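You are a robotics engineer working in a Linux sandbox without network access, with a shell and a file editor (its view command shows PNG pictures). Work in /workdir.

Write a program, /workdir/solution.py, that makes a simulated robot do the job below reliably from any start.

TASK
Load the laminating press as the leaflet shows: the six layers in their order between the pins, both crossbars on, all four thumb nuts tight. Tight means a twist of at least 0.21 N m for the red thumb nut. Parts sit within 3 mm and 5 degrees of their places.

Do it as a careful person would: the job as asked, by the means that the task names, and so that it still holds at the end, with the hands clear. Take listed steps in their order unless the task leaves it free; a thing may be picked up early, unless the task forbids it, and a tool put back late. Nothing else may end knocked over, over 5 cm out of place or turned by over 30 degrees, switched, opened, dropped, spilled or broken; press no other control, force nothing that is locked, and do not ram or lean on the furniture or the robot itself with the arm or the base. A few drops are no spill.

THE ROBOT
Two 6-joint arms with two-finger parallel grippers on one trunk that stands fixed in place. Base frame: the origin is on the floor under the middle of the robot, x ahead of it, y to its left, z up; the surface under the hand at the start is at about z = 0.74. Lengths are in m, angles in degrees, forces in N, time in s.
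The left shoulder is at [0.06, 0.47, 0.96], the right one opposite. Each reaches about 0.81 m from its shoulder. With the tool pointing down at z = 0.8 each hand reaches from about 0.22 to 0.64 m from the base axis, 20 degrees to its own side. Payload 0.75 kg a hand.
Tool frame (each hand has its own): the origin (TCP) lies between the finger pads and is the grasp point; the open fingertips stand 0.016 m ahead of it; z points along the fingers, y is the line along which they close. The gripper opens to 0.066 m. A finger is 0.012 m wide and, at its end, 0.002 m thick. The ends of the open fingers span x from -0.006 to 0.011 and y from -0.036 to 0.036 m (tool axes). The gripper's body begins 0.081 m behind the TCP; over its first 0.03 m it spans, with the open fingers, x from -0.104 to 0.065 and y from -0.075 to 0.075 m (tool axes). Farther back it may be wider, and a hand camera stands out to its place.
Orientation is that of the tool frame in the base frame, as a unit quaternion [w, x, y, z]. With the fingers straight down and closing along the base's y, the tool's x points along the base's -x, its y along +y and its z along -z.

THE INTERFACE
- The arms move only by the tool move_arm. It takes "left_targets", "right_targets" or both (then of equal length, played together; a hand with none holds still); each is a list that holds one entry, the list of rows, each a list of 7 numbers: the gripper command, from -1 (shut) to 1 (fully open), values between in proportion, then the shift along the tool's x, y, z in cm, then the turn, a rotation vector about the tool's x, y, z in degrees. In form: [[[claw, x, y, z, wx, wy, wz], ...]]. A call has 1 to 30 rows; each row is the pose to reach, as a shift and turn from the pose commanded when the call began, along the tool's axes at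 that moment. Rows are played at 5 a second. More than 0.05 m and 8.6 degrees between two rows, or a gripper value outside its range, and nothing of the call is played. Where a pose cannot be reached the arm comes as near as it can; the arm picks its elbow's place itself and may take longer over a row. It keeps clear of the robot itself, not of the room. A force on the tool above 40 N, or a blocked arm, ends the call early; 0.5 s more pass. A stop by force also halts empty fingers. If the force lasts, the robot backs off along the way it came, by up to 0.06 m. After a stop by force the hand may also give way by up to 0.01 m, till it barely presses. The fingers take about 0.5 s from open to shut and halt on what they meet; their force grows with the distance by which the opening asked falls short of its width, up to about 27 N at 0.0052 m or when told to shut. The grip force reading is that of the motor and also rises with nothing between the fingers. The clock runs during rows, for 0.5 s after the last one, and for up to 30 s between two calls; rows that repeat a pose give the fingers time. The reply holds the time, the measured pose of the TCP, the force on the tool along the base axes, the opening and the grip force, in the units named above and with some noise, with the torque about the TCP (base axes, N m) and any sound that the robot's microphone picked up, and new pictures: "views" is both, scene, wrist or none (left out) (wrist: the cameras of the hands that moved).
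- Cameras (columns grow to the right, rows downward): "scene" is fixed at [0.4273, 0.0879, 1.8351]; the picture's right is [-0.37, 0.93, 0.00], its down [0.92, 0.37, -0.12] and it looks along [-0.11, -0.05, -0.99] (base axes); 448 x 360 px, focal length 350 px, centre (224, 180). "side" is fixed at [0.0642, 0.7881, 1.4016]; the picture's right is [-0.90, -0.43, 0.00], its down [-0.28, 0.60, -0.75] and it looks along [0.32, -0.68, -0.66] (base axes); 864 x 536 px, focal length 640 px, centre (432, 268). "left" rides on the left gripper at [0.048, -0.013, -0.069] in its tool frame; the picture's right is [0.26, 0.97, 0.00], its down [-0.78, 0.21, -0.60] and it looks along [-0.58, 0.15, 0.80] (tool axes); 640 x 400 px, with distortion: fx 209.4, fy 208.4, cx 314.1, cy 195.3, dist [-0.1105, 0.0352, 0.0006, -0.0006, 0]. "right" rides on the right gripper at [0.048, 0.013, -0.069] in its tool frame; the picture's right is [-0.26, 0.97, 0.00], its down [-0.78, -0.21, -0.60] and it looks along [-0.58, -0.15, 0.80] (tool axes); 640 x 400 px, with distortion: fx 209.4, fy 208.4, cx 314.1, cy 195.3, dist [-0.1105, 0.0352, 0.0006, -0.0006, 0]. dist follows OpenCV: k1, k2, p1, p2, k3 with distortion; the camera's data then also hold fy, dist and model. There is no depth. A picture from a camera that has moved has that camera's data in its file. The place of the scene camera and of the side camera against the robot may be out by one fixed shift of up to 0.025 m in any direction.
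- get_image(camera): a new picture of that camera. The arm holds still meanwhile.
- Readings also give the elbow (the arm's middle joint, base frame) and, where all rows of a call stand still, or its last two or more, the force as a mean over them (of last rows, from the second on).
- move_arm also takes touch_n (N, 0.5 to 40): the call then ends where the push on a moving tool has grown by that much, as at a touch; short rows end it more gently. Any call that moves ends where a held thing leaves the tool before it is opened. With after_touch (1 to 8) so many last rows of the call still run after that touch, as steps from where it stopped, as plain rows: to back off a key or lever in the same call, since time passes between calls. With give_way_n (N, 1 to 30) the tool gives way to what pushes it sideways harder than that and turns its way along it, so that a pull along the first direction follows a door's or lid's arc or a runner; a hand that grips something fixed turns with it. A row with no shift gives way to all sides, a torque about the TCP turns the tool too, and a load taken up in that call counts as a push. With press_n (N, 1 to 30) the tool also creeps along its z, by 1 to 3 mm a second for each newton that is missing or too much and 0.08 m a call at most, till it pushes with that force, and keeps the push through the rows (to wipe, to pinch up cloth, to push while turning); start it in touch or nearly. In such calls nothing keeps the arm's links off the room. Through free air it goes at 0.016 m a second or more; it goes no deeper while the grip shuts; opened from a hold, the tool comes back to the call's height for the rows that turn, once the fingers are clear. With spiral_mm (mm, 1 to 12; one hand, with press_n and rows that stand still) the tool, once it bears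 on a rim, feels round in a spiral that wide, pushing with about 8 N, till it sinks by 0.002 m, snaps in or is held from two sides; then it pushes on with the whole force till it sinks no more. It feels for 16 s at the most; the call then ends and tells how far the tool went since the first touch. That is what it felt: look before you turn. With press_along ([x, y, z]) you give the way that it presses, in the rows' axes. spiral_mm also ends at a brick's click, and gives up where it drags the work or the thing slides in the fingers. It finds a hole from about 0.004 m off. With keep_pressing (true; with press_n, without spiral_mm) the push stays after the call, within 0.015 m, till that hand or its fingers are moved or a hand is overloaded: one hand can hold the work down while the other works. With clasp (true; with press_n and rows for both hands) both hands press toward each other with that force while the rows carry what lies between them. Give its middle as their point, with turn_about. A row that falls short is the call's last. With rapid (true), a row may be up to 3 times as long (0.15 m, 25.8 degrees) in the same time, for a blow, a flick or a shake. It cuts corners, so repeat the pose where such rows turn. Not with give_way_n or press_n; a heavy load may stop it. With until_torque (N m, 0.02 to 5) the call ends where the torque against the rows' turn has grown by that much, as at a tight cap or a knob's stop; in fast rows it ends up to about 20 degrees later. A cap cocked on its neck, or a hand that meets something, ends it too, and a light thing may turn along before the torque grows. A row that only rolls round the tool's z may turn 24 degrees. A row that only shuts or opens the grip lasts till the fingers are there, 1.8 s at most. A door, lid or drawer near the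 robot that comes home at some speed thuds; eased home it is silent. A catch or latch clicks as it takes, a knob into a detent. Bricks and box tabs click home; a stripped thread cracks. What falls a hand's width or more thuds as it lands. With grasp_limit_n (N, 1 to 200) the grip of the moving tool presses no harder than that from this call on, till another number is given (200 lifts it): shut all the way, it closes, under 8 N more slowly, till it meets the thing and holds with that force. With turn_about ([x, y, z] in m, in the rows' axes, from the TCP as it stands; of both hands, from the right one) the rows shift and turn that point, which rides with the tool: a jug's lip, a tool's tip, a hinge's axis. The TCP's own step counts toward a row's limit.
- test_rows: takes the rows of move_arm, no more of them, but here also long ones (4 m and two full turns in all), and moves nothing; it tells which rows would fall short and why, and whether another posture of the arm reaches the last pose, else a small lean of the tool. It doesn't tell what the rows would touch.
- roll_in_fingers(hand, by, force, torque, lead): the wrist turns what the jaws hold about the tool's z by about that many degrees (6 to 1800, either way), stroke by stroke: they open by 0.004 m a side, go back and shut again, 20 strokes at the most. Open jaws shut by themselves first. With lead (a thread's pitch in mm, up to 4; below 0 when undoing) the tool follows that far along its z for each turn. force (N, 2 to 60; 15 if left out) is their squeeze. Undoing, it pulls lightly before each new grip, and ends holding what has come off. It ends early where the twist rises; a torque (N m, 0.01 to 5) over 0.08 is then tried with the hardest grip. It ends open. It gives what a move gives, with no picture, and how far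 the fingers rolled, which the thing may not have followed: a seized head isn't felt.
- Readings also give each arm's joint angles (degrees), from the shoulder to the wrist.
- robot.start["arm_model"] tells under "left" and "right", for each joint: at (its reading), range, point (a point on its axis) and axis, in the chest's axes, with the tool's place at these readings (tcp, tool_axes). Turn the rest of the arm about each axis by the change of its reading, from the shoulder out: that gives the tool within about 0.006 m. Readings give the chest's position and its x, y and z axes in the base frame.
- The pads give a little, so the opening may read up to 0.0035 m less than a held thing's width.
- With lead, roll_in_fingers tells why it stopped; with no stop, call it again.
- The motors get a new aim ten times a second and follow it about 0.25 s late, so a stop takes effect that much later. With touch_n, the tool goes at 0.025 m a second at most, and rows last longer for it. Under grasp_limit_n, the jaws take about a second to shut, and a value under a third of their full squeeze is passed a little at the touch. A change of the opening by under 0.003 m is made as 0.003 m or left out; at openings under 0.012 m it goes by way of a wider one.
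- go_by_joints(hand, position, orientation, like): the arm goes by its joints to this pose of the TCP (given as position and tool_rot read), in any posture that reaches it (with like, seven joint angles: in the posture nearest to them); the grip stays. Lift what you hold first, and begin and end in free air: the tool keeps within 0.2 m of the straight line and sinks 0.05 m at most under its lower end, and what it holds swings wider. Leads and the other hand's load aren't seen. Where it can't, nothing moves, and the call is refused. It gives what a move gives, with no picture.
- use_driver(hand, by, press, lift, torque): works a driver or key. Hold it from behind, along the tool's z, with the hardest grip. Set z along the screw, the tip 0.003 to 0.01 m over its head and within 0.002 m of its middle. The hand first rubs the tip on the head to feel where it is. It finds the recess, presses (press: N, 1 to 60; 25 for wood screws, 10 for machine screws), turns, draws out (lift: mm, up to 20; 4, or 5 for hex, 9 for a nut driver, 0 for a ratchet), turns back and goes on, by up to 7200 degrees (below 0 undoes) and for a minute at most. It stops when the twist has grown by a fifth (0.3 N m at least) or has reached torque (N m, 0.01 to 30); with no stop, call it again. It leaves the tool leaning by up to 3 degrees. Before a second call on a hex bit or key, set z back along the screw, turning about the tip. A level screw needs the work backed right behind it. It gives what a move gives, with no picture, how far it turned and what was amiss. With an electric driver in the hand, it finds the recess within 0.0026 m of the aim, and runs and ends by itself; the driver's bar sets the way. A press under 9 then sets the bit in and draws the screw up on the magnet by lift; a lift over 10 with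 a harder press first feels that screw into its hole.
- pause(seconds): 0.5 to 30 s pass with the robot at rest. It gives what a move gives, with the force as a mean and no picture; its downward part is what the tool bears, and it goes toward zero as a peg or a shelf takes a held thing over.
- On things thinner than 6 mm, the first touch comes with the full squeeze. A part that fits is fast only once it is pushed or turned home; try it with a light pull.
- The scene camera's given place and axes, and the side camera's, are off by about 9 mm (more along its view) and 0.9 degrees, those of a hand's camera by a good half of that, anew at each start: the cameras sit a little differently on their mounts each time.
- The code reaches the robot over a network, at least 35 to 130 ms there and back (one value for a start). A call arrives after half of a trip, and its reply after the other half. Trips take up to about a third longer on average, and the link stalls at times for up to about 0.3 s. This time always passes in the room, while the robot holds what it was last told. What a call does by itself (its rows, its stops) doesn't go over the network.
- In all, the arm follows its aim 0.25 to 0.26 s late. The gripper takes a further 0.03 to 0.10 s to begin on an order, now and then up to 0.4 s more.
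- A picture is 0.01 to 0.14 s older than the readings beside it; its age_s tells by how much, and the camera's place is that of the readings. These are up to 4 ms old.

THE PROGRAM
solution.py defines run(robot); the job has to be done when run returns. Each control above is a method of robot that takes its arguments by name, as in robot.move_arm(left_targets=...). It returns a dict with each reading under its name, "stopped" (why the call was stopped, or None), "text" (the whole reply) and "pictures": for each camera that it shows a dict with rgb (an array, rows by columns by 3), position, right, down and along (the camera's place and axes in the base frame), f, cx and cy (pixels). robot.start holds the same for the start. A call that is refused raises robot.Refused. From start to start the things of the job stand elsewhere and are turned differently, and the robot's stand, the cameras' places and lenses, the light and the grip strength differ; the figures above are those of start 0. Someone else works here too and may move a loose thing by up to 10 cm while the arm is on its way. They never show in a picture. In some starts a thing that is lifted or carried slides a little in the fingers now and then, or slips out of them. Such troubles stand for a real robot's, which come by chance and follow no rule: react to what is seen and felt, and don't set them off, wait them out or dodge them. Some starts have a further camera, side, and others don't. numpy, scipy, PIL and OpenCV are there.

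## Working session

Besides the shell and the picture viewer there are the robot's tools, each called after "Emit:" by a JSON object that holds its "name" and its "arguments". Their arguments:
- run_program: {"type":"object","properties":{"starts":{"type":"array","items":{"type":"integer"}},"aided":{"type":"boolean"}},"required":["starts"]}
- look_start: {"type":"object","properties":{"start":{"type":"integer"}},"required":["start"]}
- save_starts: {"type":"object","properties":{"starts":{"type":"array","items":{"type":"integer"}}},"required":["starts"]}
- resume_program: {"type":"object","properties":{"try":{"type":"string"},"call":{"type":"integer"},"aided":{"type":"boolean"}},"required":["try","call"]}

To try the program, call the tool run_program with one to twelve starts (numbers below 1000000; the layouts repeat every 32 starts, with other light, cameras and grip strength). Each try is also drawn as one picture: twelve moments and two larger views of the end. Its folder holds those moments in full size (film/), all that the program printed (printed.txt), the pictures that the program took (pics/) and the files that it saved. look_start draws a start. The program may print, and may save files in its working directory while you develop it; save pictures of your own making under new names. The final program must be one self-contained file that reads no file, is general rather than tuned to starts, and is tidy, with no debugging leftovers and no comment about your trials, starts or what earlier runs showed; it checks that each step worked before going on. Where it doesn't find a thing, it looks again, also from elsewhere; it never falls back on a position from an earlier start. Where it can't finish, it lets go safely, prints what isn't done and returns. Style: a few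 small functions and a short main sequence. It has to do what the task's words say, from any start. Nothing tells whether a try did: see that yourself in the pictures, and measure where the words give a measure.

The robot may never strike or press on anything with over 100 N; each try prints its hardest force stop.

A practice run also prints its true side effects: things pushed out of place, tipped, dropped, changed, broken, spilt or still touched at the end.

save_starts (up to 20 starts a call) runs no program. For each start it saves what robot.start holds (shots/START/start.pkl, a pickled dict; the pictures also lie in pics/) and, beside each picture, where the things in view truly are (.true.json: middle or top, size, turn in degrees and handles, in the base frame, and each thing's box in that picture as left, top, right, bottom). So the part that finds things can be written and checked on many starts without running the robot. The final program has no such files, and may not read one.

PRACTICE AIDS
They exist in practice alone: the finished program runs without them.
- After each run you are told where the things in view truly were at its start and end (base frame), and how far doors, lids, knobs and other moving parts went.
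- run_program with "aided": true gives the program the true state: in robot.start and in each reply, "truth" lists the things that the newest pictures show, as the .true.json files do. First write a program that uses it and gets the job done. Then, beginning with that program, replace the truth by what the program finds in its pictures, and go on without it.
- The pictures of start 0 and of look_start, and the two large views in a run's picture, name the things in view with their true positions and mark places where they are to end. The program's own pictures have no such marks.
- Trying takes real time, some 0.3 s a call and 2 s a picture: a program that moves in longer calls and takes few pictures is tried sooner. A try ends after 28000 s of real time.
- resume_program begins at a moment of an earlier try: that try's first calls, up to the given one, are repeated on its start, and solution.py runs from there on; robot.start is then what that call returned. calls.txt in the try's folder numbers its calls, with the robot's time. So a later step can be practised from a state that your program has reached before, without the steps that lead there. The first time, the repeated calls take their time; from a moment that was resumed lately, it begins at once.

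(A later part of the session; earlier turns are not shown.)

View /workdir/pics/a.png

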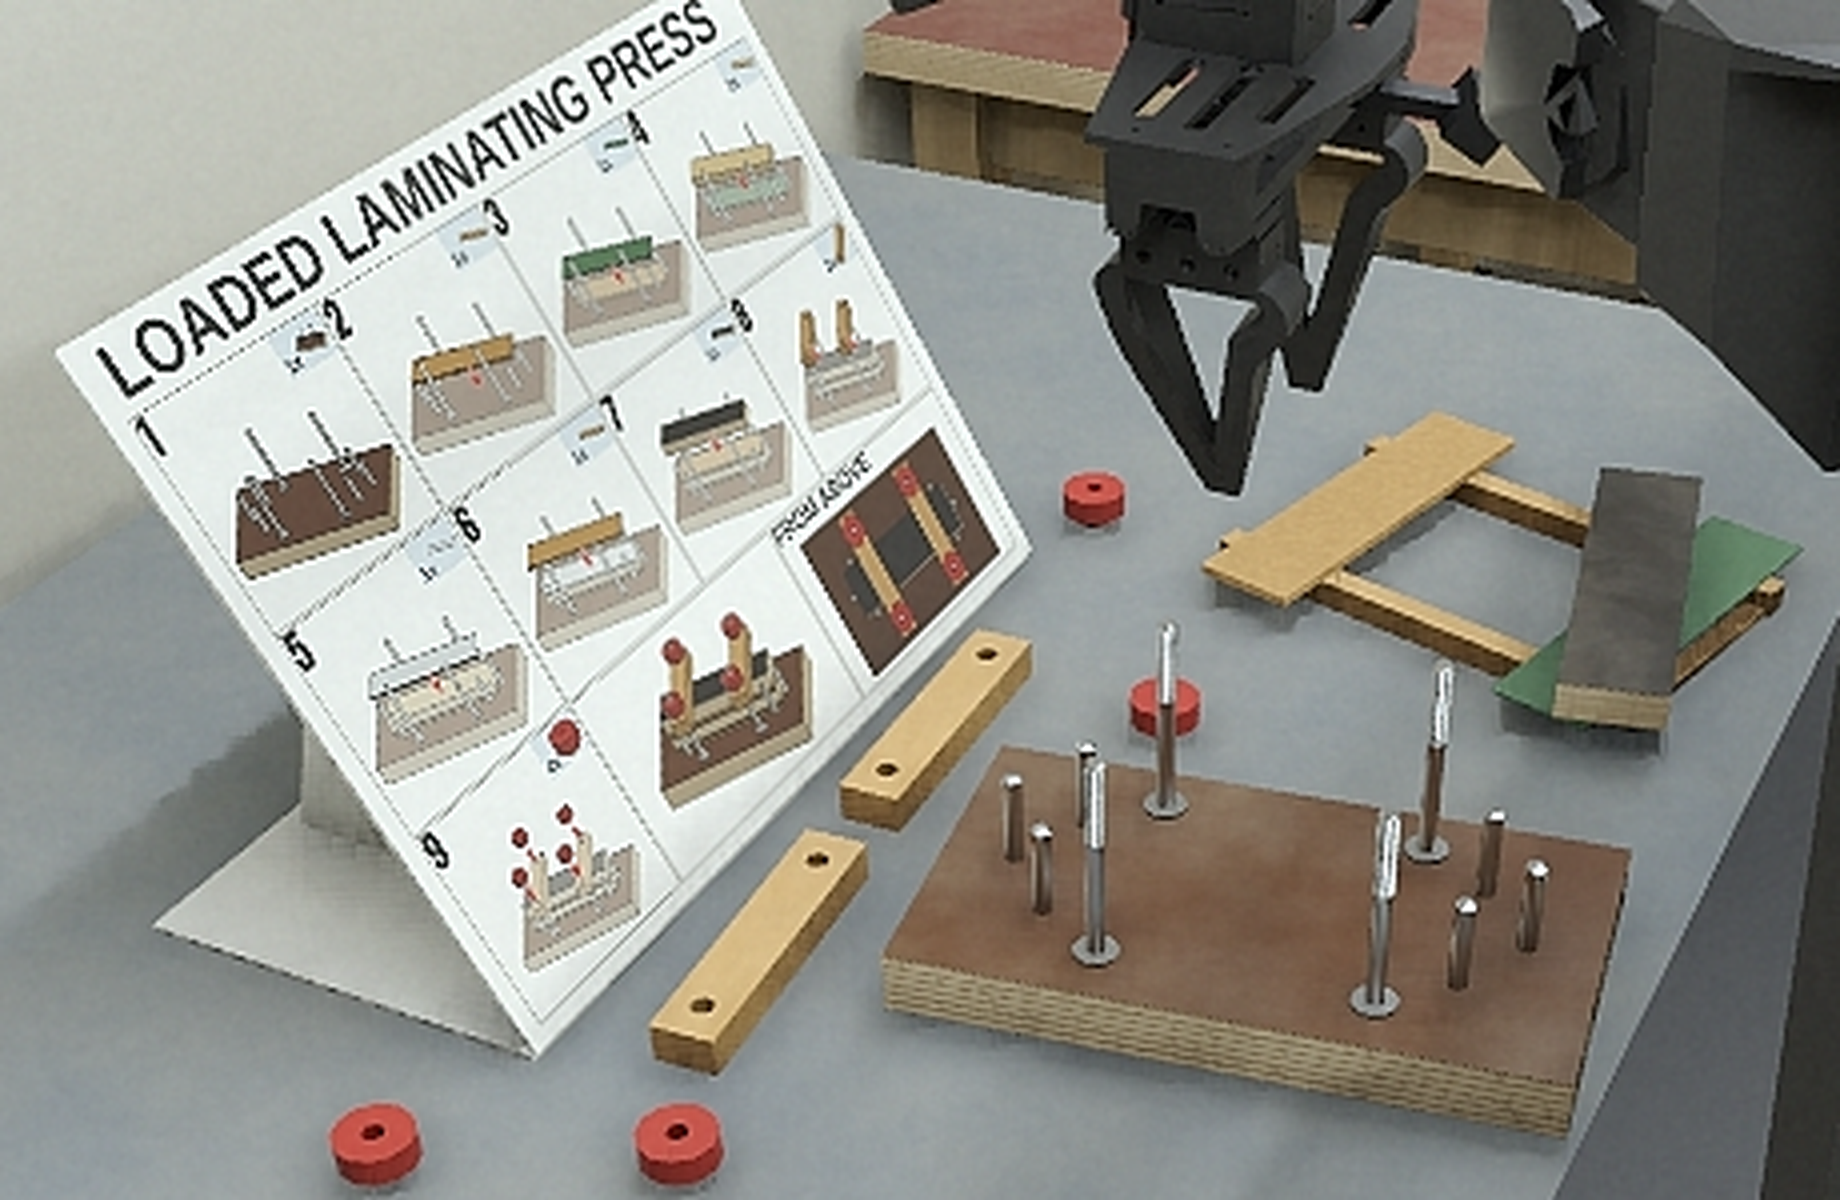

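```bash
cd /workdir; python3 -c "
from PIL import Image
for n in range(2):
    W=Image.new('RGB',(448*4,360*4))
    for i in range(16):
        W.paste(Image.open(f'shots/{n*16+i}/pics/000_scene.png'),((i%4)*448,(i//4)*360))
    W.save(f'pics/scenes{n}.png')
"
python3 - <<'E'
import json,pickle
for s in range(40):
    th={}
    for c in ['scene','side','left','right']:
        for t in json.load(open(f'shots/{s}/pics/000_{c}.true.json'))['things']:
            k=(t['name'],tuple(t['centre']))
            if k not in th: th[k]=t
    d=pickle.load(open(f'shots/{s}/start.pkl','rb'))
    o=[]
    for t in th.values():
        n=t['name'].split()[0]
        if n in('press','green','plywood','white','black'):
            o.append(f"{n[:2]} {t['centre'][0]:.2f},{t['centre'][1]:.2f},{t['centre'][2]:.3f} y{t['yaw']:.0f} t{t['tilt']}")
        elif n=='cork' and (t['tilt'] or t['centre'][2]!=0.756): o.append('CORK '+str(t['centre'])+str(t['tilt']))
    print(s,len(th),' | '.join(o), 'side' in d['pictures'])
E
```

```text
0 16 pr 0.35,0.04,0.800 y9 t0 | gr 0.27,-0.25,0.755 y-104 t0 | pl 0.29,0.34,0.763 y150 t0 | wh 0.27,0.37,0.755 y-82 t0 | bl 0.28,-0.25,0.765 y102 t0 True
1 16 pr 0.44,0.06,0.800 y-178 t0 | gr 0.36,-0.17,0.755 y-90 t0 | pl 0.47,0.36,0.760 y-100 t7 | wh 0.36,0.30,0.755 y-105 t0 | bl 0.41,-0.16,0.763 y-90 t0 True
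2 15 pr 0.43,-0.03,0.800 y-82 t0 | gr 0.33,-0.36,0.755 y-81 t0 | pl 0.32,0.31,0.763 y-64 t0 | wh 0.32,0.23,0.755 y-90 t0 | bl 0.37,-0.33,0.764 y74 t2 True
3 16 pr 0.47,0.01,0.800 y-91 t0 | gr 0.32,-0.25,0.755 y-90 t0 | pl 0.29,0.37,0.763 y113 t0 | wh 0.31,0.30,0.755 y-84 t0 | bl 0.37,-0.28,0.764 y-93 t2 True
4 16 pr 0.36,-0.14,0.800 y178 t0 | gr 0.28,-0.37,0.755 y-93 t0 | pl 0.30,0.03,0.747 y-7 t0 | wh 0.28,0.20,0.755 y-65 t0 | bl 0.26,-0.34,0.765 y-97 t0 True
5 15 pr 0.36,-0.01,0.800 y-89 t0 | gr 0.27,-0.29,0.755 y-88 t0 | pl 0.33,0.27,0.761 y76 t0 | wh 0.26,0.31,0.755 y-91 t0 | bl 0.29,-0.36,0.765 y-112 t0 True
6 15 pr 0.40,0.04,0.800 y174 t0 | gr 0.31,-0.30,0.755 y-104 t0 | pl 0.32,0.26,0.763 y64 t0 | wh 0.30,0.27,0.755 y-91 t0 | bl 0.34,-0.34,0.765 y93 t3 True
7 16 pr 0.40,-0.08,0.800 y177 t0 | gr 0.30,-0.28,0.755 y-90 t0 | pl 0.28,0.18,0.757 y77 t5 | wh 0.32,0.32,0.761 y-95 t5 | bl 0.32,-0.28,0.765 y-135 t0 True
8 15 pr 0.39,-0.00,0.800 y-82 t0 | gr 0.30,-0.31,0.755 y-88 t0 | pl 0.34,0.30,0.763 y-122 t0 | wh 0.32,0.29,0.755 y-78 t0 | bl 0.36,-0.34,0.764 y-58 t1 True
9 15 pr 0.40,0.12,0.800 y-93 t0 | gr 0.32,-0.23,0.755 y-68 t0 | pl 0.40,0.46,0.762 y79 t1 | wh 0.34,0.43,0.755 y-90 t0 | bl 0.36,-0.20,0.764 y108 t2 True
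10 15 pr 0.40,0.07,0.800 y80 t0 | gr 0.36,-0.26,0.755 y-79 t0 | pl 0.39,0.36,0.763 y-129 t1 | wh 0.37,0.36,0.755 y-91 t0 | bl 0.41,-0.26,0.764 y-107 t1 True
11 15 pr 0.44,0.00,0.800 y-104 t0 | gr 0.31,-0.30,0.755 y-100 t0 | pl 0.31,0.36,0.763 y101 t0 | wh 0.31,0.27,0.755 y-90 t0 | bl 0.31,-0.35,0.765 y-134 t0 True
12 15 pr 0.39,-0.02,0.800 y-99 t0 | gr 0.31,-0.32,0.755 y-91 t0 | pl 0.35,0.33,0.763 y-54 t2 | wh 0.32,0.27,0.755 y-79 t0 | bl 0.36,-0.34,0.764 y-67 t2 True
13 16 pr 0.41,-0.02,0.800 y-95 t0 | gr 0.27,-0.29,0.755 y-102 t0 | pl 0.24,-0.00,0.747 y88 t0 | wh 0.27,0.26,0.755 y-91 t0 | bl 0.29,-0.33,0.765 y-106 t3 True
14 16 pr 0.40,-0.01,0.800 y-173 t0 | gr 0.31,-0.24,0.755 y-90 t0 | pl 0.34,0.37,0.763 y-19 t0 | wh 0.31,0.29,0.755 y-97 t0 | bl 0.35,-0.23,0.765 y62 t2 True
15 15 pr 0.38,0.04,0.800 y-80 t0 | gr 0.26,-0.27,0.763 y-81 t6 | pl 0.23,0.09,0.747 y-92 t0 | wh 0.27,0.35,0.755 y-104 t0 | bl 0.32,-0.35,0.761 y-70 t7 True
16 15 pr 0.46,-0.06,0.800 y97 t0 | gr 0.38,-0.36,0.755 y-82 t0 | pl 0.44,0.27,0.762 y103 t2 | wh 0.37,0.24,0.755 y-94 t0 | bl 0.40,-0.43,0.765 y60 t0 True
17 15 pr 0.39,0.02,0.800 y85 t0 | gr 0.27,-0.24,0.763 y-90 t6 | pl 0.26,0.34,0.763 y103 t0 | wh 0.26,0.29,0.755 y-93 t0 | bl 0.32,-0.34,0.761 y94 t7 True
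18 15 pr 0.45,0.08,0.800 y-84 t0 | gr 0.30,-0.23,0.761 y-85 t5 | pl 0.35,0.46,0.763 y-99 t5 | wh 0.33,0.38,0.755 y-90 t0 | bl 0.26,-0.08,0.758 y-87 t5 True
19 15 pr 0.41,0.04,0.800 y84 t0 | gr 0.36,-0.24,0.755 y-83 t0 | pl 0.40,0.39,0.763 y-69 t2 | wh 0.36,0.37,0.755 y-81 t0 | bl 0.40,-0.32,0.765 y125 t0 True
20 15 pr 0.45,0.08,0.800 y-91 t0 | gr 0.32,-0.24,0.755 y-91 t0 | pl 0.31,0.09,0.747 y80 t0 | wh 0.31,0.38,0.755 y-96 t0 | bl 0.37,-0.26,0.764 y-110 t1 True
21 15 pr 0.38,-0.06,0.800 y-73 t0 | gr 0.30,-0.37,0.755 y-86 t0 | pl 0.30,0.23,0.763 y-86 t0 | wh 0.31,0.21,0.755 y-87 t0 | bl 0.29,-0.45,0.765 y-80 t0 True
22 16 pr 0.35,0.11,0.800 y-120 t0 | gr 0.27,-0.23,0.755 y-69 t0 | pl 0.32,0.43,0.761 y-77 t0 | wh 0.26,0.41,0.755 y-87 t0 | bl 0.30,-0.23,0.765 y-137 t9 True
23 15 pr 0.42,0.00,0.800 y-99 t0 | gr 0.33,-0.28,0.755 y-104 t0 | pl 0.32,0.30,0.763 y52 t0 | wh 0.32,0.27,0.755 y-85 t0 | bl 0.34,-0.26,0.765 y-118 t0 True
24 15 pr 0.41,-0.07,0.800 y81 t0 | gr 0.37,-0.34,0.755 y-90 t0 | pl 0.43,0.23,0.761 y96 t0 | wh 0.36,0.25,0.755 y-80 t0 | bl 0.44,-0.41,0.762 y-98 t7 True
25 16 pr 0.42,-0.09,0.800 y-94 t0 | gr 0.32,-0.38,0.755 y-82 t0 | pl 0.29,0.22,0.763 y-99 t9 | wh 0.32,0.21,0.755 y-93 t0 | bl 0.33,-0.34,0.765 y-40 t0 True
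26 16 pr 0.35,-0.02,0.800 y6 t0 | gr 0.26,-0.24,0.755 y-94 t0 | pl 0.29,0.22,0.756 y-104 t5 | wh 0.27,0.37,0.755 y-104 t0 | bl 0.29,-0.23,0.765 y149 t1 True
27 16 pr 0.39,-0.05,0.800 y-90 t0 | gr 0.27,-0.34,0.755 y-90 t0 | pl 0.24,0.07,0.754 y-74 t17 | wh 0.28,0.23,0.755 y-90 t0 | bl 0.35,-0.39,0.763 y101 t8 True
28 15 pr 0.39,-0.06,0.800 y172 t0 | gr 0.32,-0.34,0.755 y-93 t0 | pl 0.34,0.20,0.763 y35 t0 | wh 0.32,0.20,0.755 y-89 t0 | bl 0.33,-0.28,0.765 y75 t0 True
29 16 pr 0.44,0.05,0.800 y-78 t0 | gr 0.37,-0.24,0.755 y-91 t0 | pl 0.44,0.45,0.759 y85 t6 | wh 0.36,0.35,0.755 y-87 t0 | bl 0.36,-0.32,0.765 y-57 t0 True
30 15 pr 0.44,-0.06,0.800 y-82 t0 | gr 0.32,-0.38,0.760 y-86 t4 | pl 0.37,0.32,0.762 y-74 t12 | wh 0.32,0.23,0.755 y-93 t0 | bl 0.29,-0.20,0.757 y-84 t4 True
31 15 pr 0.44,-0.10,0.800 y-88 t0 | gr 0.36,-0.40,0.755 y-103 t0 | pl 0.35,0.20,0.763 y-117 t0 | wh 0.36,0.23,0.755 y-98 t0 | bl 0.40,-0.33,0.765 y-14 t0 True
32 16 pr 0.35,0.04,0.800 y9 t0 | gr 0.27,-0.25,0.755 y-104 t0 | pl 0.29,0.34,0.763 y150 t0 | wh 0.27,0.37,0.755 y-82 t0 | bl 0.28,-0.25,0.765 y102 t0 True
33 15 pr 0.44,0.06,0.800 y-178 t0 | gr 0.36,-0.17,0.755 y-90 t0 | pl 0.47,0.36,0.760 y-100 t7 | wh 0.36,0.30,0.755 y-105 t0 | bl 0.41,-0.16,0.763 y-90 t0 True
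34 15 pr 0.43,-0.03,0.800 y-82 t0 | gr 0.33,-0.36,0.755 y-81 t0 | pl 0.32,0.31,0.763 y-64 t0 | wh 0.32,0.23,0.755 y-90 t0 | bl 0.37,-0.33,0.764 y74 t2 True
35 15 pr 0.47,0.01,0.800 y-91 t0 | gr 0.32,-0.25,0.755 y-90 t0 | pl 0.29,0.37,0.763 y113 t0 | wh 0.31,0.30,0.755 y-84 t0 | bl 0.37,-0.28,0.764 y-93 t2 True
36 15 pr 0.36,-0.14,0.800 y178 t0 | gr 0.28,-0.37,0.755 y-93 t0 | pl 0.30,0.03,0.747 y-7 t0 | wh 0.28,0.20,0.755 y-65 t0 | bl 0.26,-0.34,0.765 y-97 t0 True
37 16 pr 0.36,-0.01,0.800 y-89 t0 | gr 0.27,-0.29,0.755 y-88 t0 | pl 0.33,0.27,0.761 y76 t0 | wh 0.26,0.31,0.755 y-91 t0 | bl 0.29,-0.36,0.765 y-112 t0 True
38 15 pr 0.40,0.04,0.800 y174 t0 | gr 0.31,-0.30,0.755 y-104 t0 | pl 0.32,0.26,0.763 y64 t0 | wh 0.30,0.27,0.755 y-91 t0 | bl 0.34,-0.34,0.765 y93 t3 True
39 15 pr 0.40,-0.08,0.800 y177 t0 | gr 0.30,-0.28,0.755 y-90 t0 | pl 0.28,0.18,0.757 y77 t5 | wh 0.32,0.32,0.761 y-95 t5 | bl 0.32,-0.28,0.765 y-135 t0 True
```

View /workdir/pics/scenes0.png

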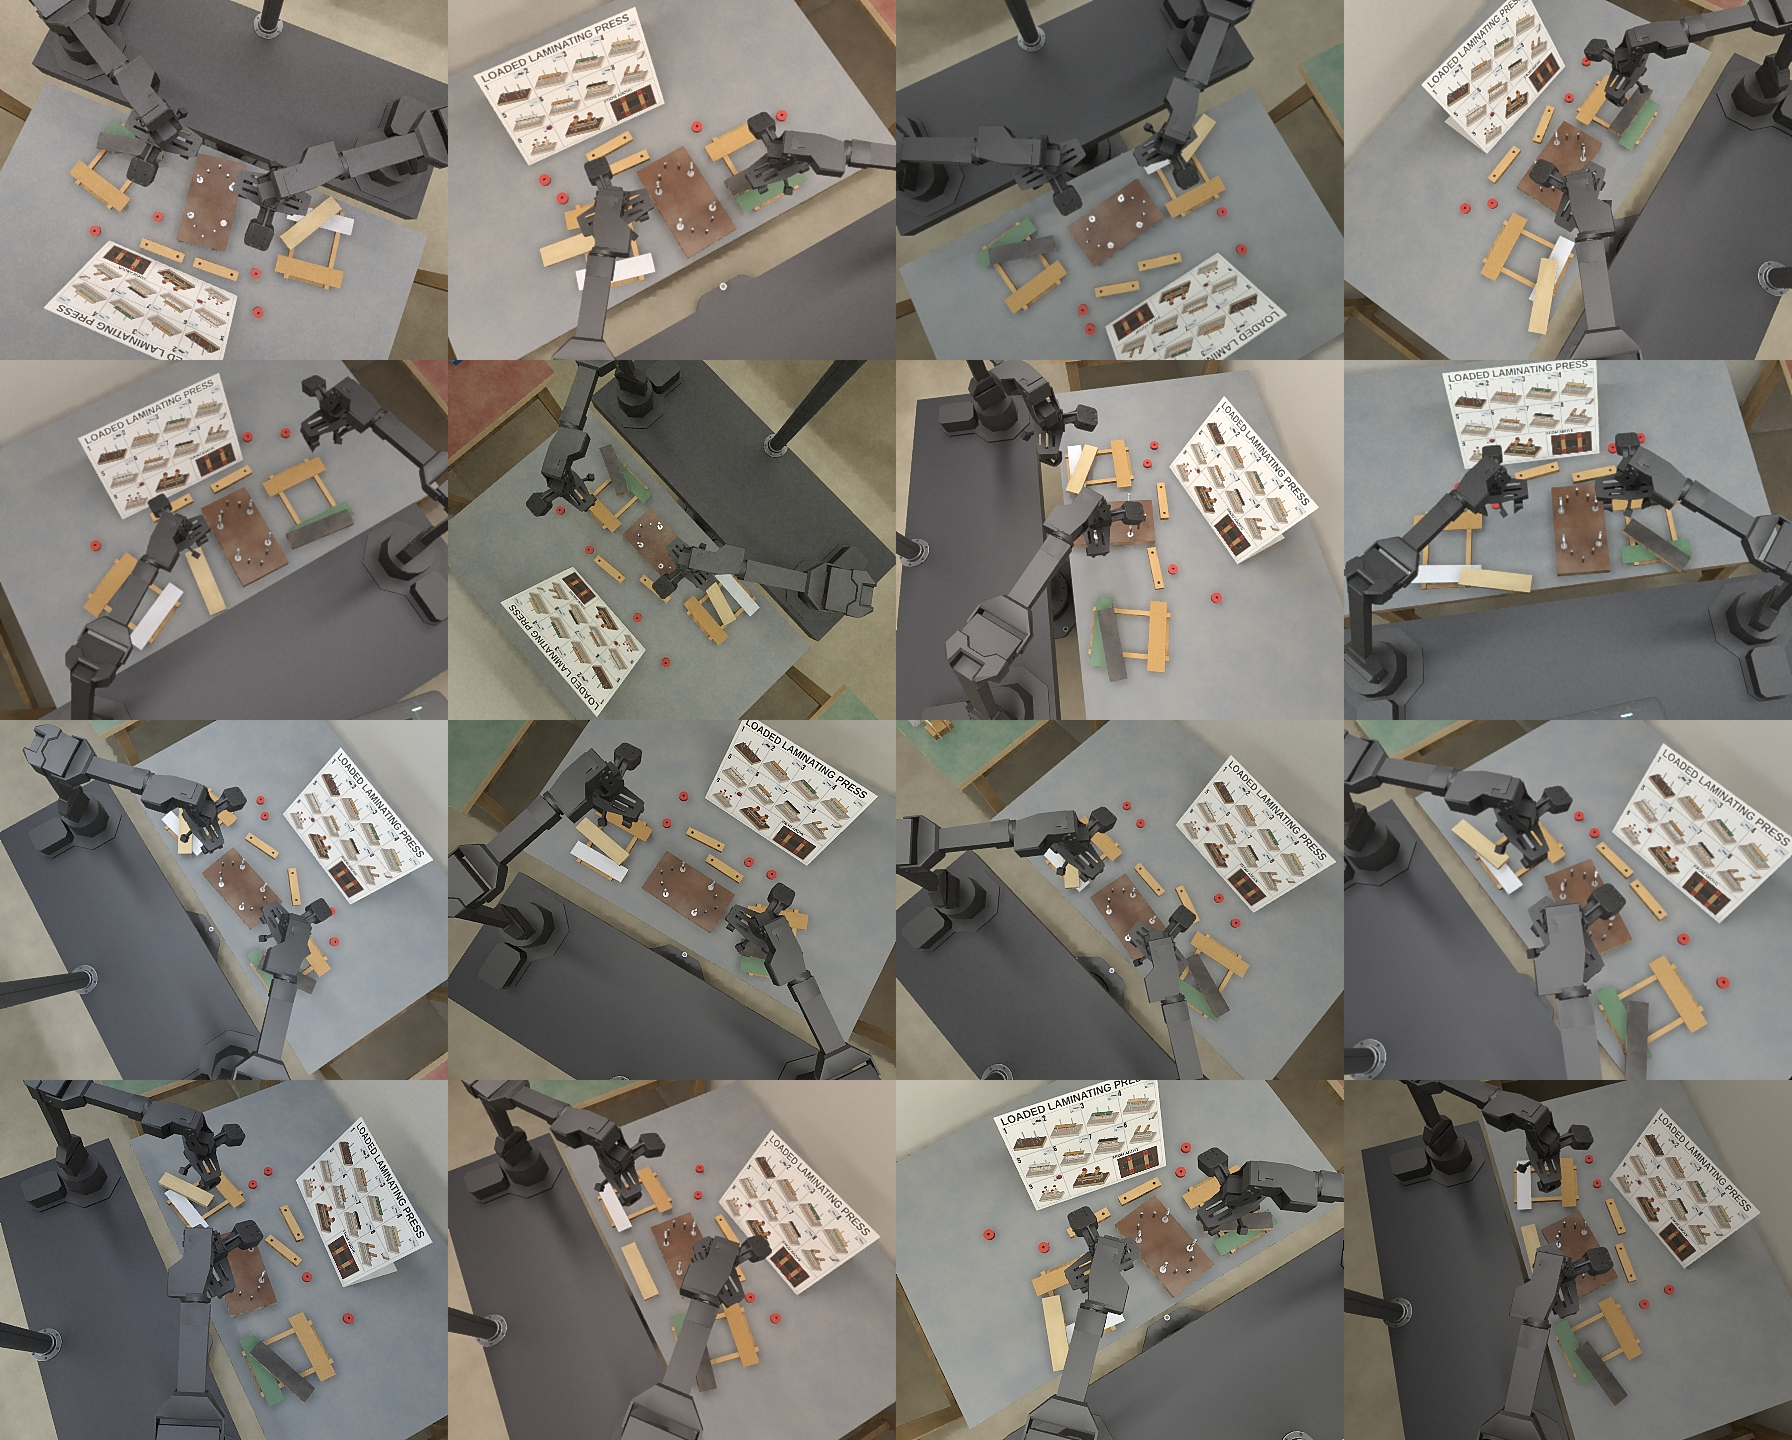

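View /workdir/pics/scenes1.png

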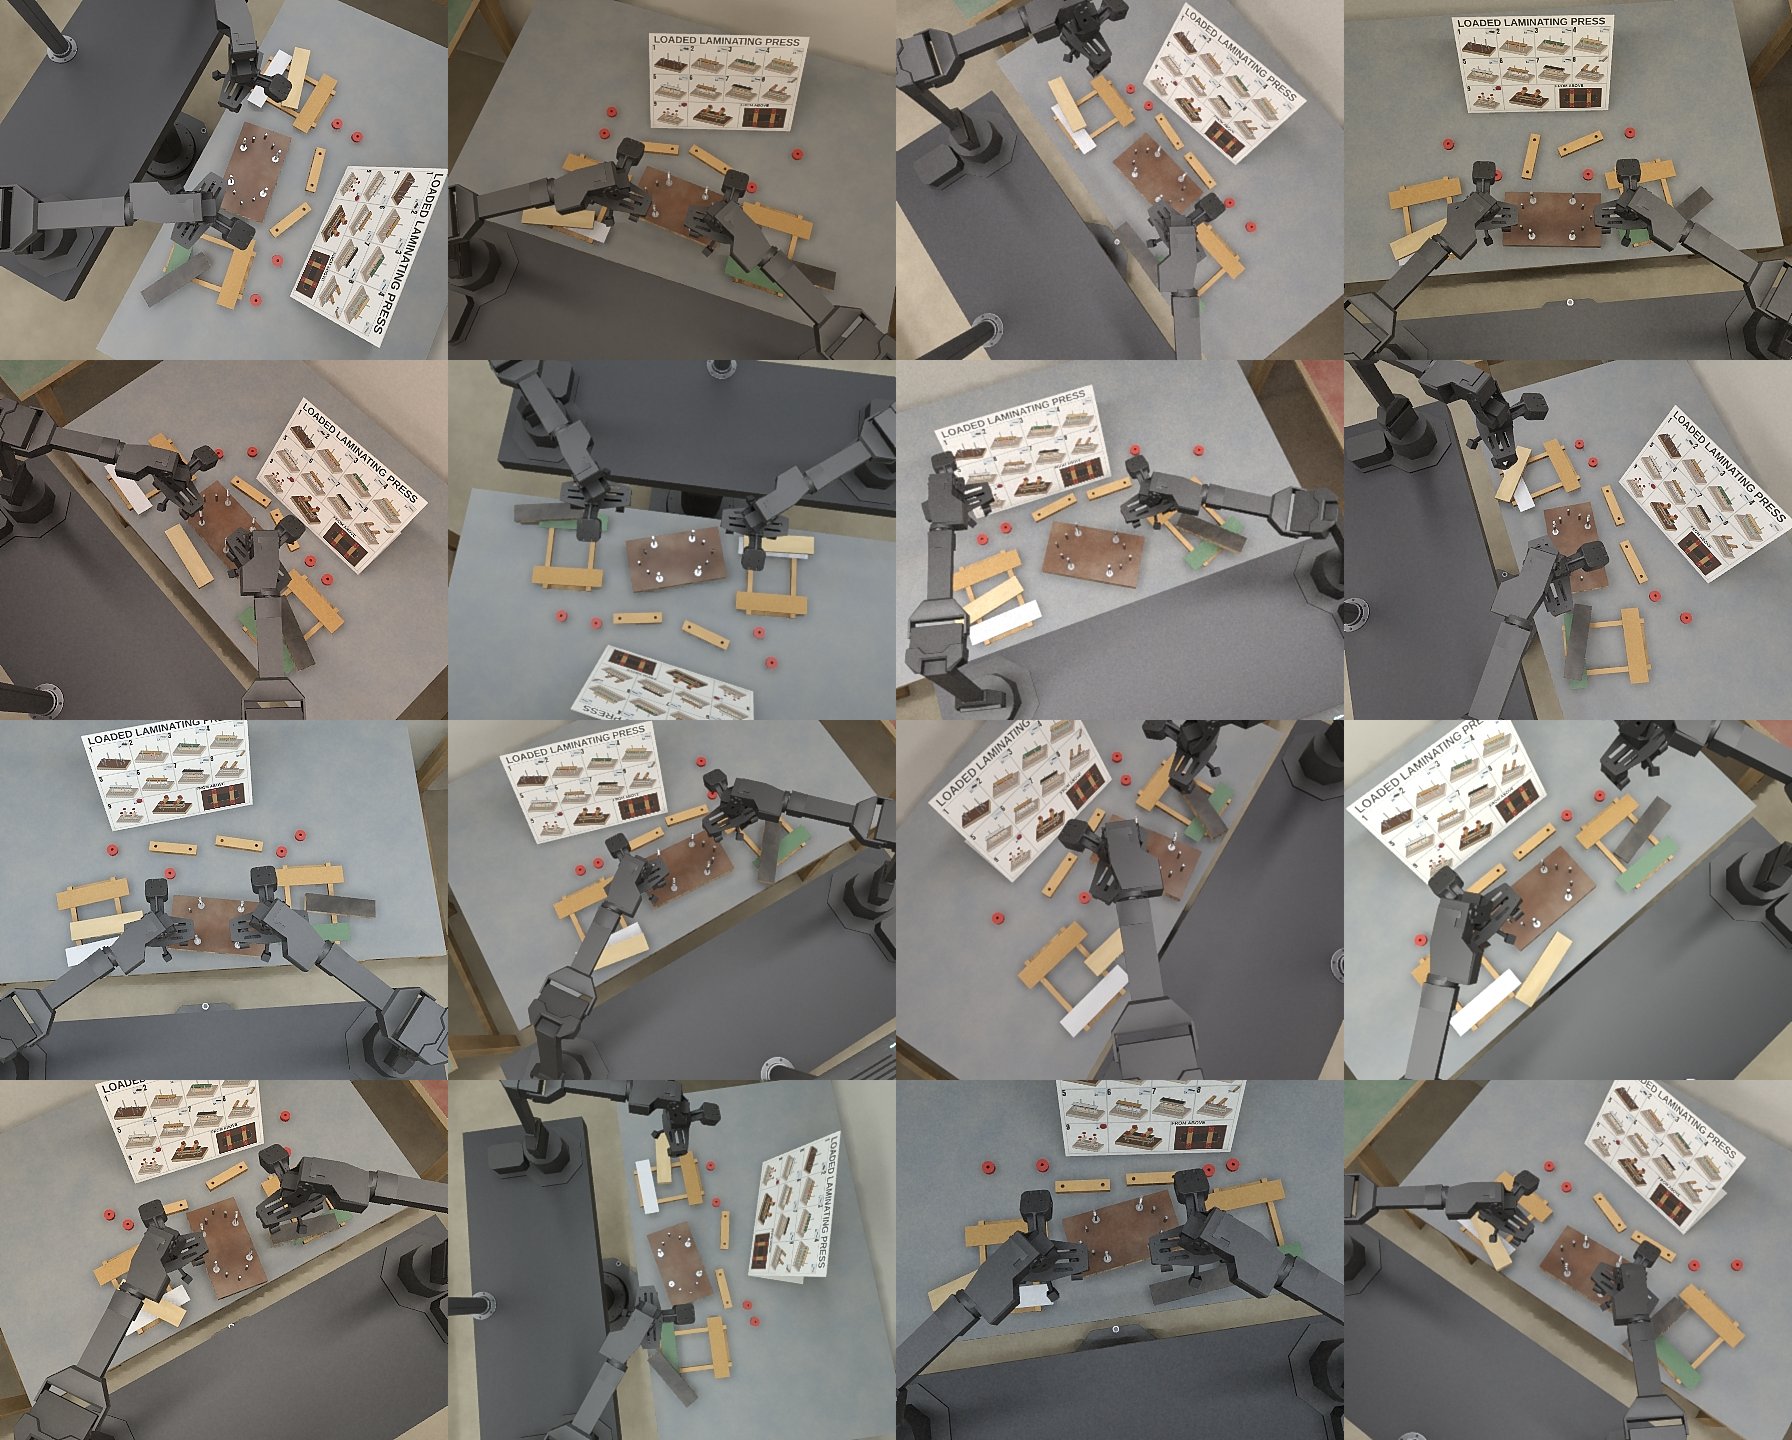

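```bash
mkdir -p /workdir/dev; cd /workdir; cat > dev/base.py <<'E'
import pickle, time
import numpy as np
from scipy.spatial.transform import Rotation as Rot

LOG=[]
def keep(name,args,r):
    d={k:v for k,v in r.items() if k!='pictures'}
    d['pictures']={c:dict(p) for c,p in (r.get('pictures') or {}).items()}
    LOG.append((name,args,d))
def dump():
    pickle.dump(LOG,open('log.pkl','wb'))
def down(yaw):
    return Rot.from_euler('z',yaw,degrees=True).as_matrix()@np.diag([-1.,1,-1])
def quat(q): return Rot.from_quat([q[1],q[2],q[3],q[0]]).as_matrix()
class Arm:
    def __init__(s,robot,side):
        s.robot,s.side=robot,side
        s.read(robot.start); s.cp,s.cR=s.p.copy(),s.R.copy(); s.claw=1.
    def read(s,r):
        s.r=r; s.p=np.array(r[s.side+'_position']); s.R=quat(r[s.side+'_tool_rot'])
    def go(s,p=None,R=None,claw=None,step=0.03,hold=0,verbose=False,**kw):
        p=s.cp if p is None else np.array(p,float); R=s.cR if R is None else R
        if claw is not None: s.claw=claw
        while True:
            d=s.cR.T@(p-s.cp); w=Rot.from_matrix(s.cR.T@R).as_rotvec(degrees=True)
            n=max(1,int(np.ceil(max(np.linalg.norm(d)/step,np.linalg.norm(w)/7))))
            m=min(n,30-hold)
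            rows=[[s.claw,*(d*100*i/n),*(w*i/n)] for i in range(1,m+1)]
            rows+= [rows[-1]]*hold
            rows=[[float(v) for v in r] for r in rows]
            k=dict(kw)
            if m<n: k.pop('views',None)
            r=s.robot.move_arm(**{s.side+'_targets':[rows]},**k)
            s.cp=s.cp+s.cR@d*m/n; s.cR=s.cR@Rot.from_rotvec(w*m/n,degrees=True).as_matrix()
            s.read(r); keep('move',dict(side=s.side,cp=s.cp.copy(),cR=s.cR.copy(),claw=s.claw,**k),r)
            print(s.side,'t',r['time_s'],'cmd',s.cp.round(4),'err mm',((s.p-s.cp)*1000).round(1),'deg',Rot.from_matrix(s.R@s.cR.T).as_rotvec(degrees=True).round(2),'F',r[s.side+'_wrist_force'],'op',r[s.side+'_opening'],r[s.side+'_gripper_force'],r['stopped'])
            if verbose: print(r['text'], [k for k in r])
            if m==n or r['stopped']: return r
E
cat dev/base.py > solution.py; cat >> solution.py <<'E'
def run(robot):
    print([a for a in dir(robot) if not a.startswith('_')])
    L,R=Arm(robot,'left'),Arm(robot,'right')
    keep('start',{},robot.start)
    try:
        R.go([0.25,-0.55,1.05],down(0),verbose=True)
        L.go([0.25,0.55,1.05],down(0),views='both')
        for claw in (0.5,0,-0.5,-1,1):
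            L.go(claw=claw,hold=2,views='wrist')
        for p,y in [([0.33,0.05,1.0],0),([0.30,0.05,0.92],9),([0.33,0.04,0.89],9),([0.347,0.044,0.89],-40),([0.347,0.08,0.89],-81),([0.347,0.14,0.92],-81),([0.347,0.14,1.0],-81),([0.40,0.08,0.92],-130),([0.40,0.05,0.92],-171),([0.35,0.05,0.92],-60),([0.33,0.0,0.92],50),([0.35,0.0,0.92],99)]:
            L.go(p,down(y),views='wrist')
        print(L.r['text'])
    finally: dump()
E
```

```text
(no output)
```

Emit:
{"name": "run_program", "arguments": {"starts": [0], "aided": true}}

```text
start 0: the program ran to its end; ended at 42 s after 19 calls; force stops 0; side effects: none; picture: runs/003_start0/film.png
truly, at the start (base frame, m): press bed middle [0.347, 0.044, 0.8], turned 9.0 degrees; cork pad middle [0.428, 0.392, 0.756], turned -82.0 degrees; green backing strip middle [0.273, -0.25, 0.755], turned -104.0 degrees; plywood core middle [0.292, 0.344, 0.763], turned 150.0 degrees; white laminate strip middle [0.27, 0.37, 0.755], turned -82.0 degrees; cork pad middle [0.433, -0.29, 0.756], turned -104.0 degrees; black caul middle [0.285, -0.252, 0.765], turned 102.0 degrees; beech crossbar middle [0.528, 0.132, 0.749], turned -86.0 degrees; beech crossbar middle [0.538, -0.037, 0.749], turned -88.0 degrees; red thumb nut middle [0.595, 0.295, 0.749], turned 92.0 degrees; red thumb nut middle [0.494, 0.248, 0.749], turned 86.0 degrees; red thumb nut middle [0.451, -0.089, 0.749], turned -55.0 degrees; red thumb nut middle [0.561, -0.246, 0.749], turned -83.0 degrees; batten rest middle [0.349, 0.381, 0.747], turned -82.0 degrees; batten rest middle [0.355, -0.271, 0.747], turned -104.0 degrees; leaflet middle [0.671, 0.011, 0.873], turned -90.0 degrees
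truly, at the end (base frame, m): press bed middle [0.347, 0.044, 0.8], turned 9.0 degrees; cork pad middle [0.428, 0.392, 0.756], turned -82.0 degrees; green backing strip middle [0.273, -0.25, 0.755], turned -104.0 degrees; plywood core middle [0.292, 0.344, 0.763], turned 150.0 degrees; white laminate strip middle [0.27, 0.37, 0.755], turned -82.0 degrees; cork pad middle [0.433, -0.29, 0.756], turned -104.0 degrees; black caul middle [0.285, -0.252, 0.765], turned 102.0 degrees; beech crossbar middle [0.528, 0.132, 0.749], turned -86.0 degrees; beech crossbar middle [0.538, -0.037, 0.749], turned -88.0 degrees; red thumb nut middle [0.595, 0.295, 0.749], turned 92.0 degrees; red thumb nut middle [0.494, 0.248, 0.749], turned 86.0 degrees; red thumb nut middle [0.451, -0.089, 0.749], turned -55.0 degrees; red thumb nut middle [0.561, -0.246, 0.749], turned -83.0 degrees; batten rest middle [0.355, -0.271, 0.747], turned -104.0 degrees; leaflet middle [0.671, 0.011, 0.873], turned -90.0 degrees; batten rest middle [0.349, 0.381, 0.747], turned -82.0 degrees
1.4] op 0.0171 0.1 None
left t 12.9 cmd [0.25 0.55 1.05] err mm [-3.  -1.3 -1.6] deg [-0.8  -0.34  0.11] F [-2.1, -1.0, -0.6] op 0.0 21.4 None
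left t 14.6 cmd [0.25 0.55 1.05] err mm [-3.  -1.3 -1.7] deg [-0.8  -0.34  0.11] F [-0.5, -0.5, 0.4] op 0.0657 0.1 None
left t 18.7 cmd [0.33 0.05 1.  ] err mm [ 0.2  2.7 -0.1] deg [-0.11 -0.11 -0.  ] F [-7.9, 11.8, -4.9] op 0.0657 0.0 None
left t 19.9 cmd [0.3  0.05 0.92] err mm [ 1.7 -0.5 -2. ] deg [0.57 0.04 0.06] F [4.9, -7.3, 3.0] op 0.0657 0.2 None
left t 21.0 cmd [0.33 0.04 0.89] err mm [-1.8  2.4  1.6] deg [0.46 0.04 0.06] F [-6.0, 10.8, 0.1] op 0.0657 0.1 None
left t 23.3 cmd [0.347 0.044 0.89 ] err mm [-0.5  0.5  1.4] deg [-0.19 -0.18  0.38] F [-8.1, 10.6, -1.3] op 0.0657 0.1 None
left t 25.1 cmd [0.347 0.08  0.89 ] err mm [ -0.5  -0.5 -12.4] deg [1.15 0.82 0.33] F [7.7, -11.9, -1.4] op 0.0657 0.1 None
left t 26.4 cmd [0.347 0.14  0.92 ] err mm [ 1.  -2.2 -8.2] deg [0.68 0.62 0.33] F [7.3, -8.9, -0.5] op 0.0657 0.1 None
left t 27.7 cmd [0.347 0.14  1.   ] err mm [ -0.4   1.2 -14.3] deg [1.13 1.15 0.08] F [-0.5, 1.1, -5.6] op 0.0657 0.1 None
left t 30.0 cmd [0.4  0.08 0.92] err mm [-2.1  2.8  2.1] deg [0.16 0.2  0.16] F [-8.8, 9.9, -1.1] op 0.0657 0.1 None
left t 31.8 cmd [0.4  0.05 0.92] err mm [1.8 1.9 2.2] deg [-0.11 -0.01  0.76] F [-10.7, 12.9, -2.4] op 0.0657 0.1 None
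left t 35.7 cmd [0.35 0.05 0.92] err mm [  2.1   1.6 -13.2] deg [ 1.28  0.85 -0.41] F [9.4, -12.6, -1.6] op 0.0657 0.1 None
left t 39.5 cmd [ 0.33 -0.    0.92] err mm [2.8 2.6 1.9] deg [ 0.05 -0.1  -0.2 ] F [-8.0, 14.5, -3.2] op 0.0657 0.1 None
left t 41.8 cmd [ 0.35 -0.    0.92] err mm [-0.5  0.5  1.6] deg [ 0.09 -0.07 -0.56] F [-9.9, 15.3, -3.5] op 0.0657 0.1 None
time_s: 41.8
left_position: [0.3495, 0.0005, 0.9216]
left_tool_rot: [-0.001, 0.757, -0.653, 0.0]
left_wrist_force: [-9.9, 15.3, -3.5]
left_ft_torque: [-0.2, -0.17, -0.05]
left_opening: 0.0657
left_gripper_force: 0.1
left_joint angles: [58.4, 44.4, 0.0, 47.8, -0.1, 87.9, 156.8]
left_elbow: [0.1922, 0.255, 1.133]
right_position: [0.2459, -0.5504, 1.0445]
right_tool_rot: [-0.002, 0.002, 1.0, 0.01]
right_wrist_force: [-5.6, 2.8, -3.8]
right_ft_torque: [0.05, 0.26, 0.0]
right_opening: 0.0661
right_gripper_force: 0.0
right_joint angles: [-24.4, -29.3, 0.0, 120.6, 1.0, 89.4, -24.3]
right_elbow: [-0.0261, -0.431, 1.2507]
left joints allow a turn about the tool's z of: [330.0, -10.0]
chest position: [0.0002, 0.0001, 0.96]
chest axes: [[1.0, 0.0, 0.0], [0.0, 1.0, 0.0], [0.0, 0.0, 1.0]]
```

```bash
cd /workdir; ls runs/003_start0 runs/003_start0/pics | head -40; head -32 runs/003_start0/printed.txt | cut -c1-600; head -3 runs/003_start0/calls.txt | cut -c1-300
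cat > dev/mont.py <<'E'
import sys
from PIL import Image, ImageDraw
def mont(files,out,cols=3,w=640,h=400,labels=None):
    rows=(len(files)+cols-1)//cols
    W=Image.new('RGB',(w*cols,h*rows))
    for i,f in enumerate(files):
        im=Image.open(f) if isinstance(f,str) else Image.fromarray(f)
        im=im.convert('RGB').resize((w,h),Image.LANCZOS)
        t=labels[i] if labels else (f.split('/')[-1] if isinstance(f,str) else str(i))
        ImageDraw.Draw(im).text((3,3),str(t),fill=(255,255,0))
        W.paste(im,((i%cols)*w,(i//cols)*h))
    W.save(out)
if __name__=='__main__':
    mont(sys.argv[2:],'/workdir/pics/a.png',int(sys.argv[1]))
E
python3 dev/mont.py 3 $(ls runs/003_start0/pics/*left.png | sed -n '1p;3p;5p;7,15p')
```

```text
runs/003_start0:
calls.txt
film
film.png
log.pkl
pics
printed.txt
solution.py

runs/003_start0/pics:
000_left.json
000_left.png
000_right.json
000_right.png
000_scene.json
000_scene.png
000_side.json
000_side.png
002_left.json
002_left.png
002_scene.json
002_scene.png
003_left.json
003_left.png
004_left.json
004_left.png
005_left.json
005_left.png
006_left.json
006_left.png
008_left.json
008_left.png
009_left.json
009_left.png
011_left.json
011_left.png
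012_left.json
012_left.png
013_left.json
013_left.png
['Refused', 'start']
right t 3.8 cmd [ 0.25 -0.55  1.05] err mm [-3.8  0.8 -5.2] deg [1.15 0.23 0.11] F [-6.4, 2.6, -3.7] op 0.0661 0.0 None
time_s: 3.8
left_position: [0.3117, 0.1694, 1.054]
left_tool_rot: [-0.003, 0.0, 1.0, 0.005]
left_wrist_force: [1.2, -0.7, -0.5]
left_ft_torque: [-0.05, 0.06, -0.02]
left_opening: 0.0661
left_gripper_force: 0.1
left_joint angles: [50.1, 6.8, 0.0, 82.7, 0.0, 91.3, 50.0]
left_elbow: [0.1211, 0.397, 1.251]
right_position: [0.2462, -0.5492, 1.0448]
right_tool_rot: [-0.002, -0.001, 1.0, 0.01]
right_wrist_force: [-6.4, 2.6, -3.7]
right_ft_torque: [0.07, 0.28, 0.01]
right_opening: 0.0661
right_gripper_force: 0.0
right_joint angles: [-24.0, -29.4, 0.0, 120.6, 0.9, 89.5, -24.1]
right_elbow: [-0.0269, -0.4312, 1.2509]
right joints allow a turn about the tool's z of: [200.0, -150.0]
chest position: [0.0002, 0.0001, 0.96]
chest axes: [[1.0, 0.0, 0.0], [0.0, 1.0, 0.0], [0.0, 0.0, 1.0]] ['stopped', 'text', 'time_s', 'left_position', 'left_tool_rot', 'left_wrist_force', 'left_ft_torque', 'left_opening', 'left_gripper_force', 'left_joint angles', 'left_elbow', 'right_position', 'right_tool_rot', 'right_wrist_force', 'right_ft_torque', 'right_opening', 'right_gripper_force', 'right_joint angles', 'right_elbow', "right joints allow a turn about the tool's z of", 'chest position', 'chest axes', 'truth', 'pictures']
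left t 7.1 cmd [0.25 0.55 1.05] err mm [-3.3 -2.6 -1.6] deg [-0.92 -0.34  0.  ] F [-2.0, -1.3, 2.1] op 0.0661 0.0 None
left t 8.5 cmd [0.25 0.55 1.05] err mm [-3.5 -1.5 -1.4] deg [-0.92 -0.34  0.11] F [-1.3, -0.4, 1.8] op 0.0502 0.1 None
left t 10.0 cmd [0.25 0.55 1.05] err mm [-3.3 -1.4 -1.4] deg [-0.8  -0.46  0.11] F [-0.6, 0.2, 2.1] op 0.0331 0.1 None
left t 11.5 cmd [0.25 0.55 1.05] err mm [-3.1 -1.3 -1.4] deg [-0.8  -0.46  0.11] F [0.0, -0.4, 1.4] op 0.0171 0.1 None
left t 12.9 cmd [0.25 0.55 1.05] err mm [-3.  -1.3 -1.6] deg [-0.8  -0.34  0.11] F [-2.1, -1.0, -0.6] op 0.0 21.4 None
left t 14.6 cmd [0.25 0.55 1.05] err mm [-3.  -1.3 -1.7] deg [-0.8  -0.34  0.11] F [-0.5, -0.5, 0.4] op 0.0657 0.1 None
left t 18.7 cmd [0.33 0.05 1.  ] err mm [ 0.2  2.7 -0.1] deg [-0.11 -0.11 -0.  ] F [-7.9, 11.8, -4.9] op 0.0657 0.0 None
left t 19.9 cmd [0.3  0.05 0.92] err mm [ 1.7 -0.5 -2. ] deg [0.57 0.04 0.06] F [4.9, -7.3, 3.0] op 0.0657 0.2 None
left t 21.0 cmd [0.33 0.04 0.89] err mm [-1.8  2.4  1.6] deg [0.46 0.04 0.06] F [-6.0, 10.8, 0.1] op 0.0657 0.1 None
left t 23.3 cmd [0.347 0.044 0.89 ] err mm [-0.5  0.5  1.4] deg [-0.19 -0.18  0.38] F [-8.1, 10.6, -1.3] op 0.0657 0.1 None
1 3.8 s move_arm
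2 7.1 s move_arm
3 8.5 s move_arm
```

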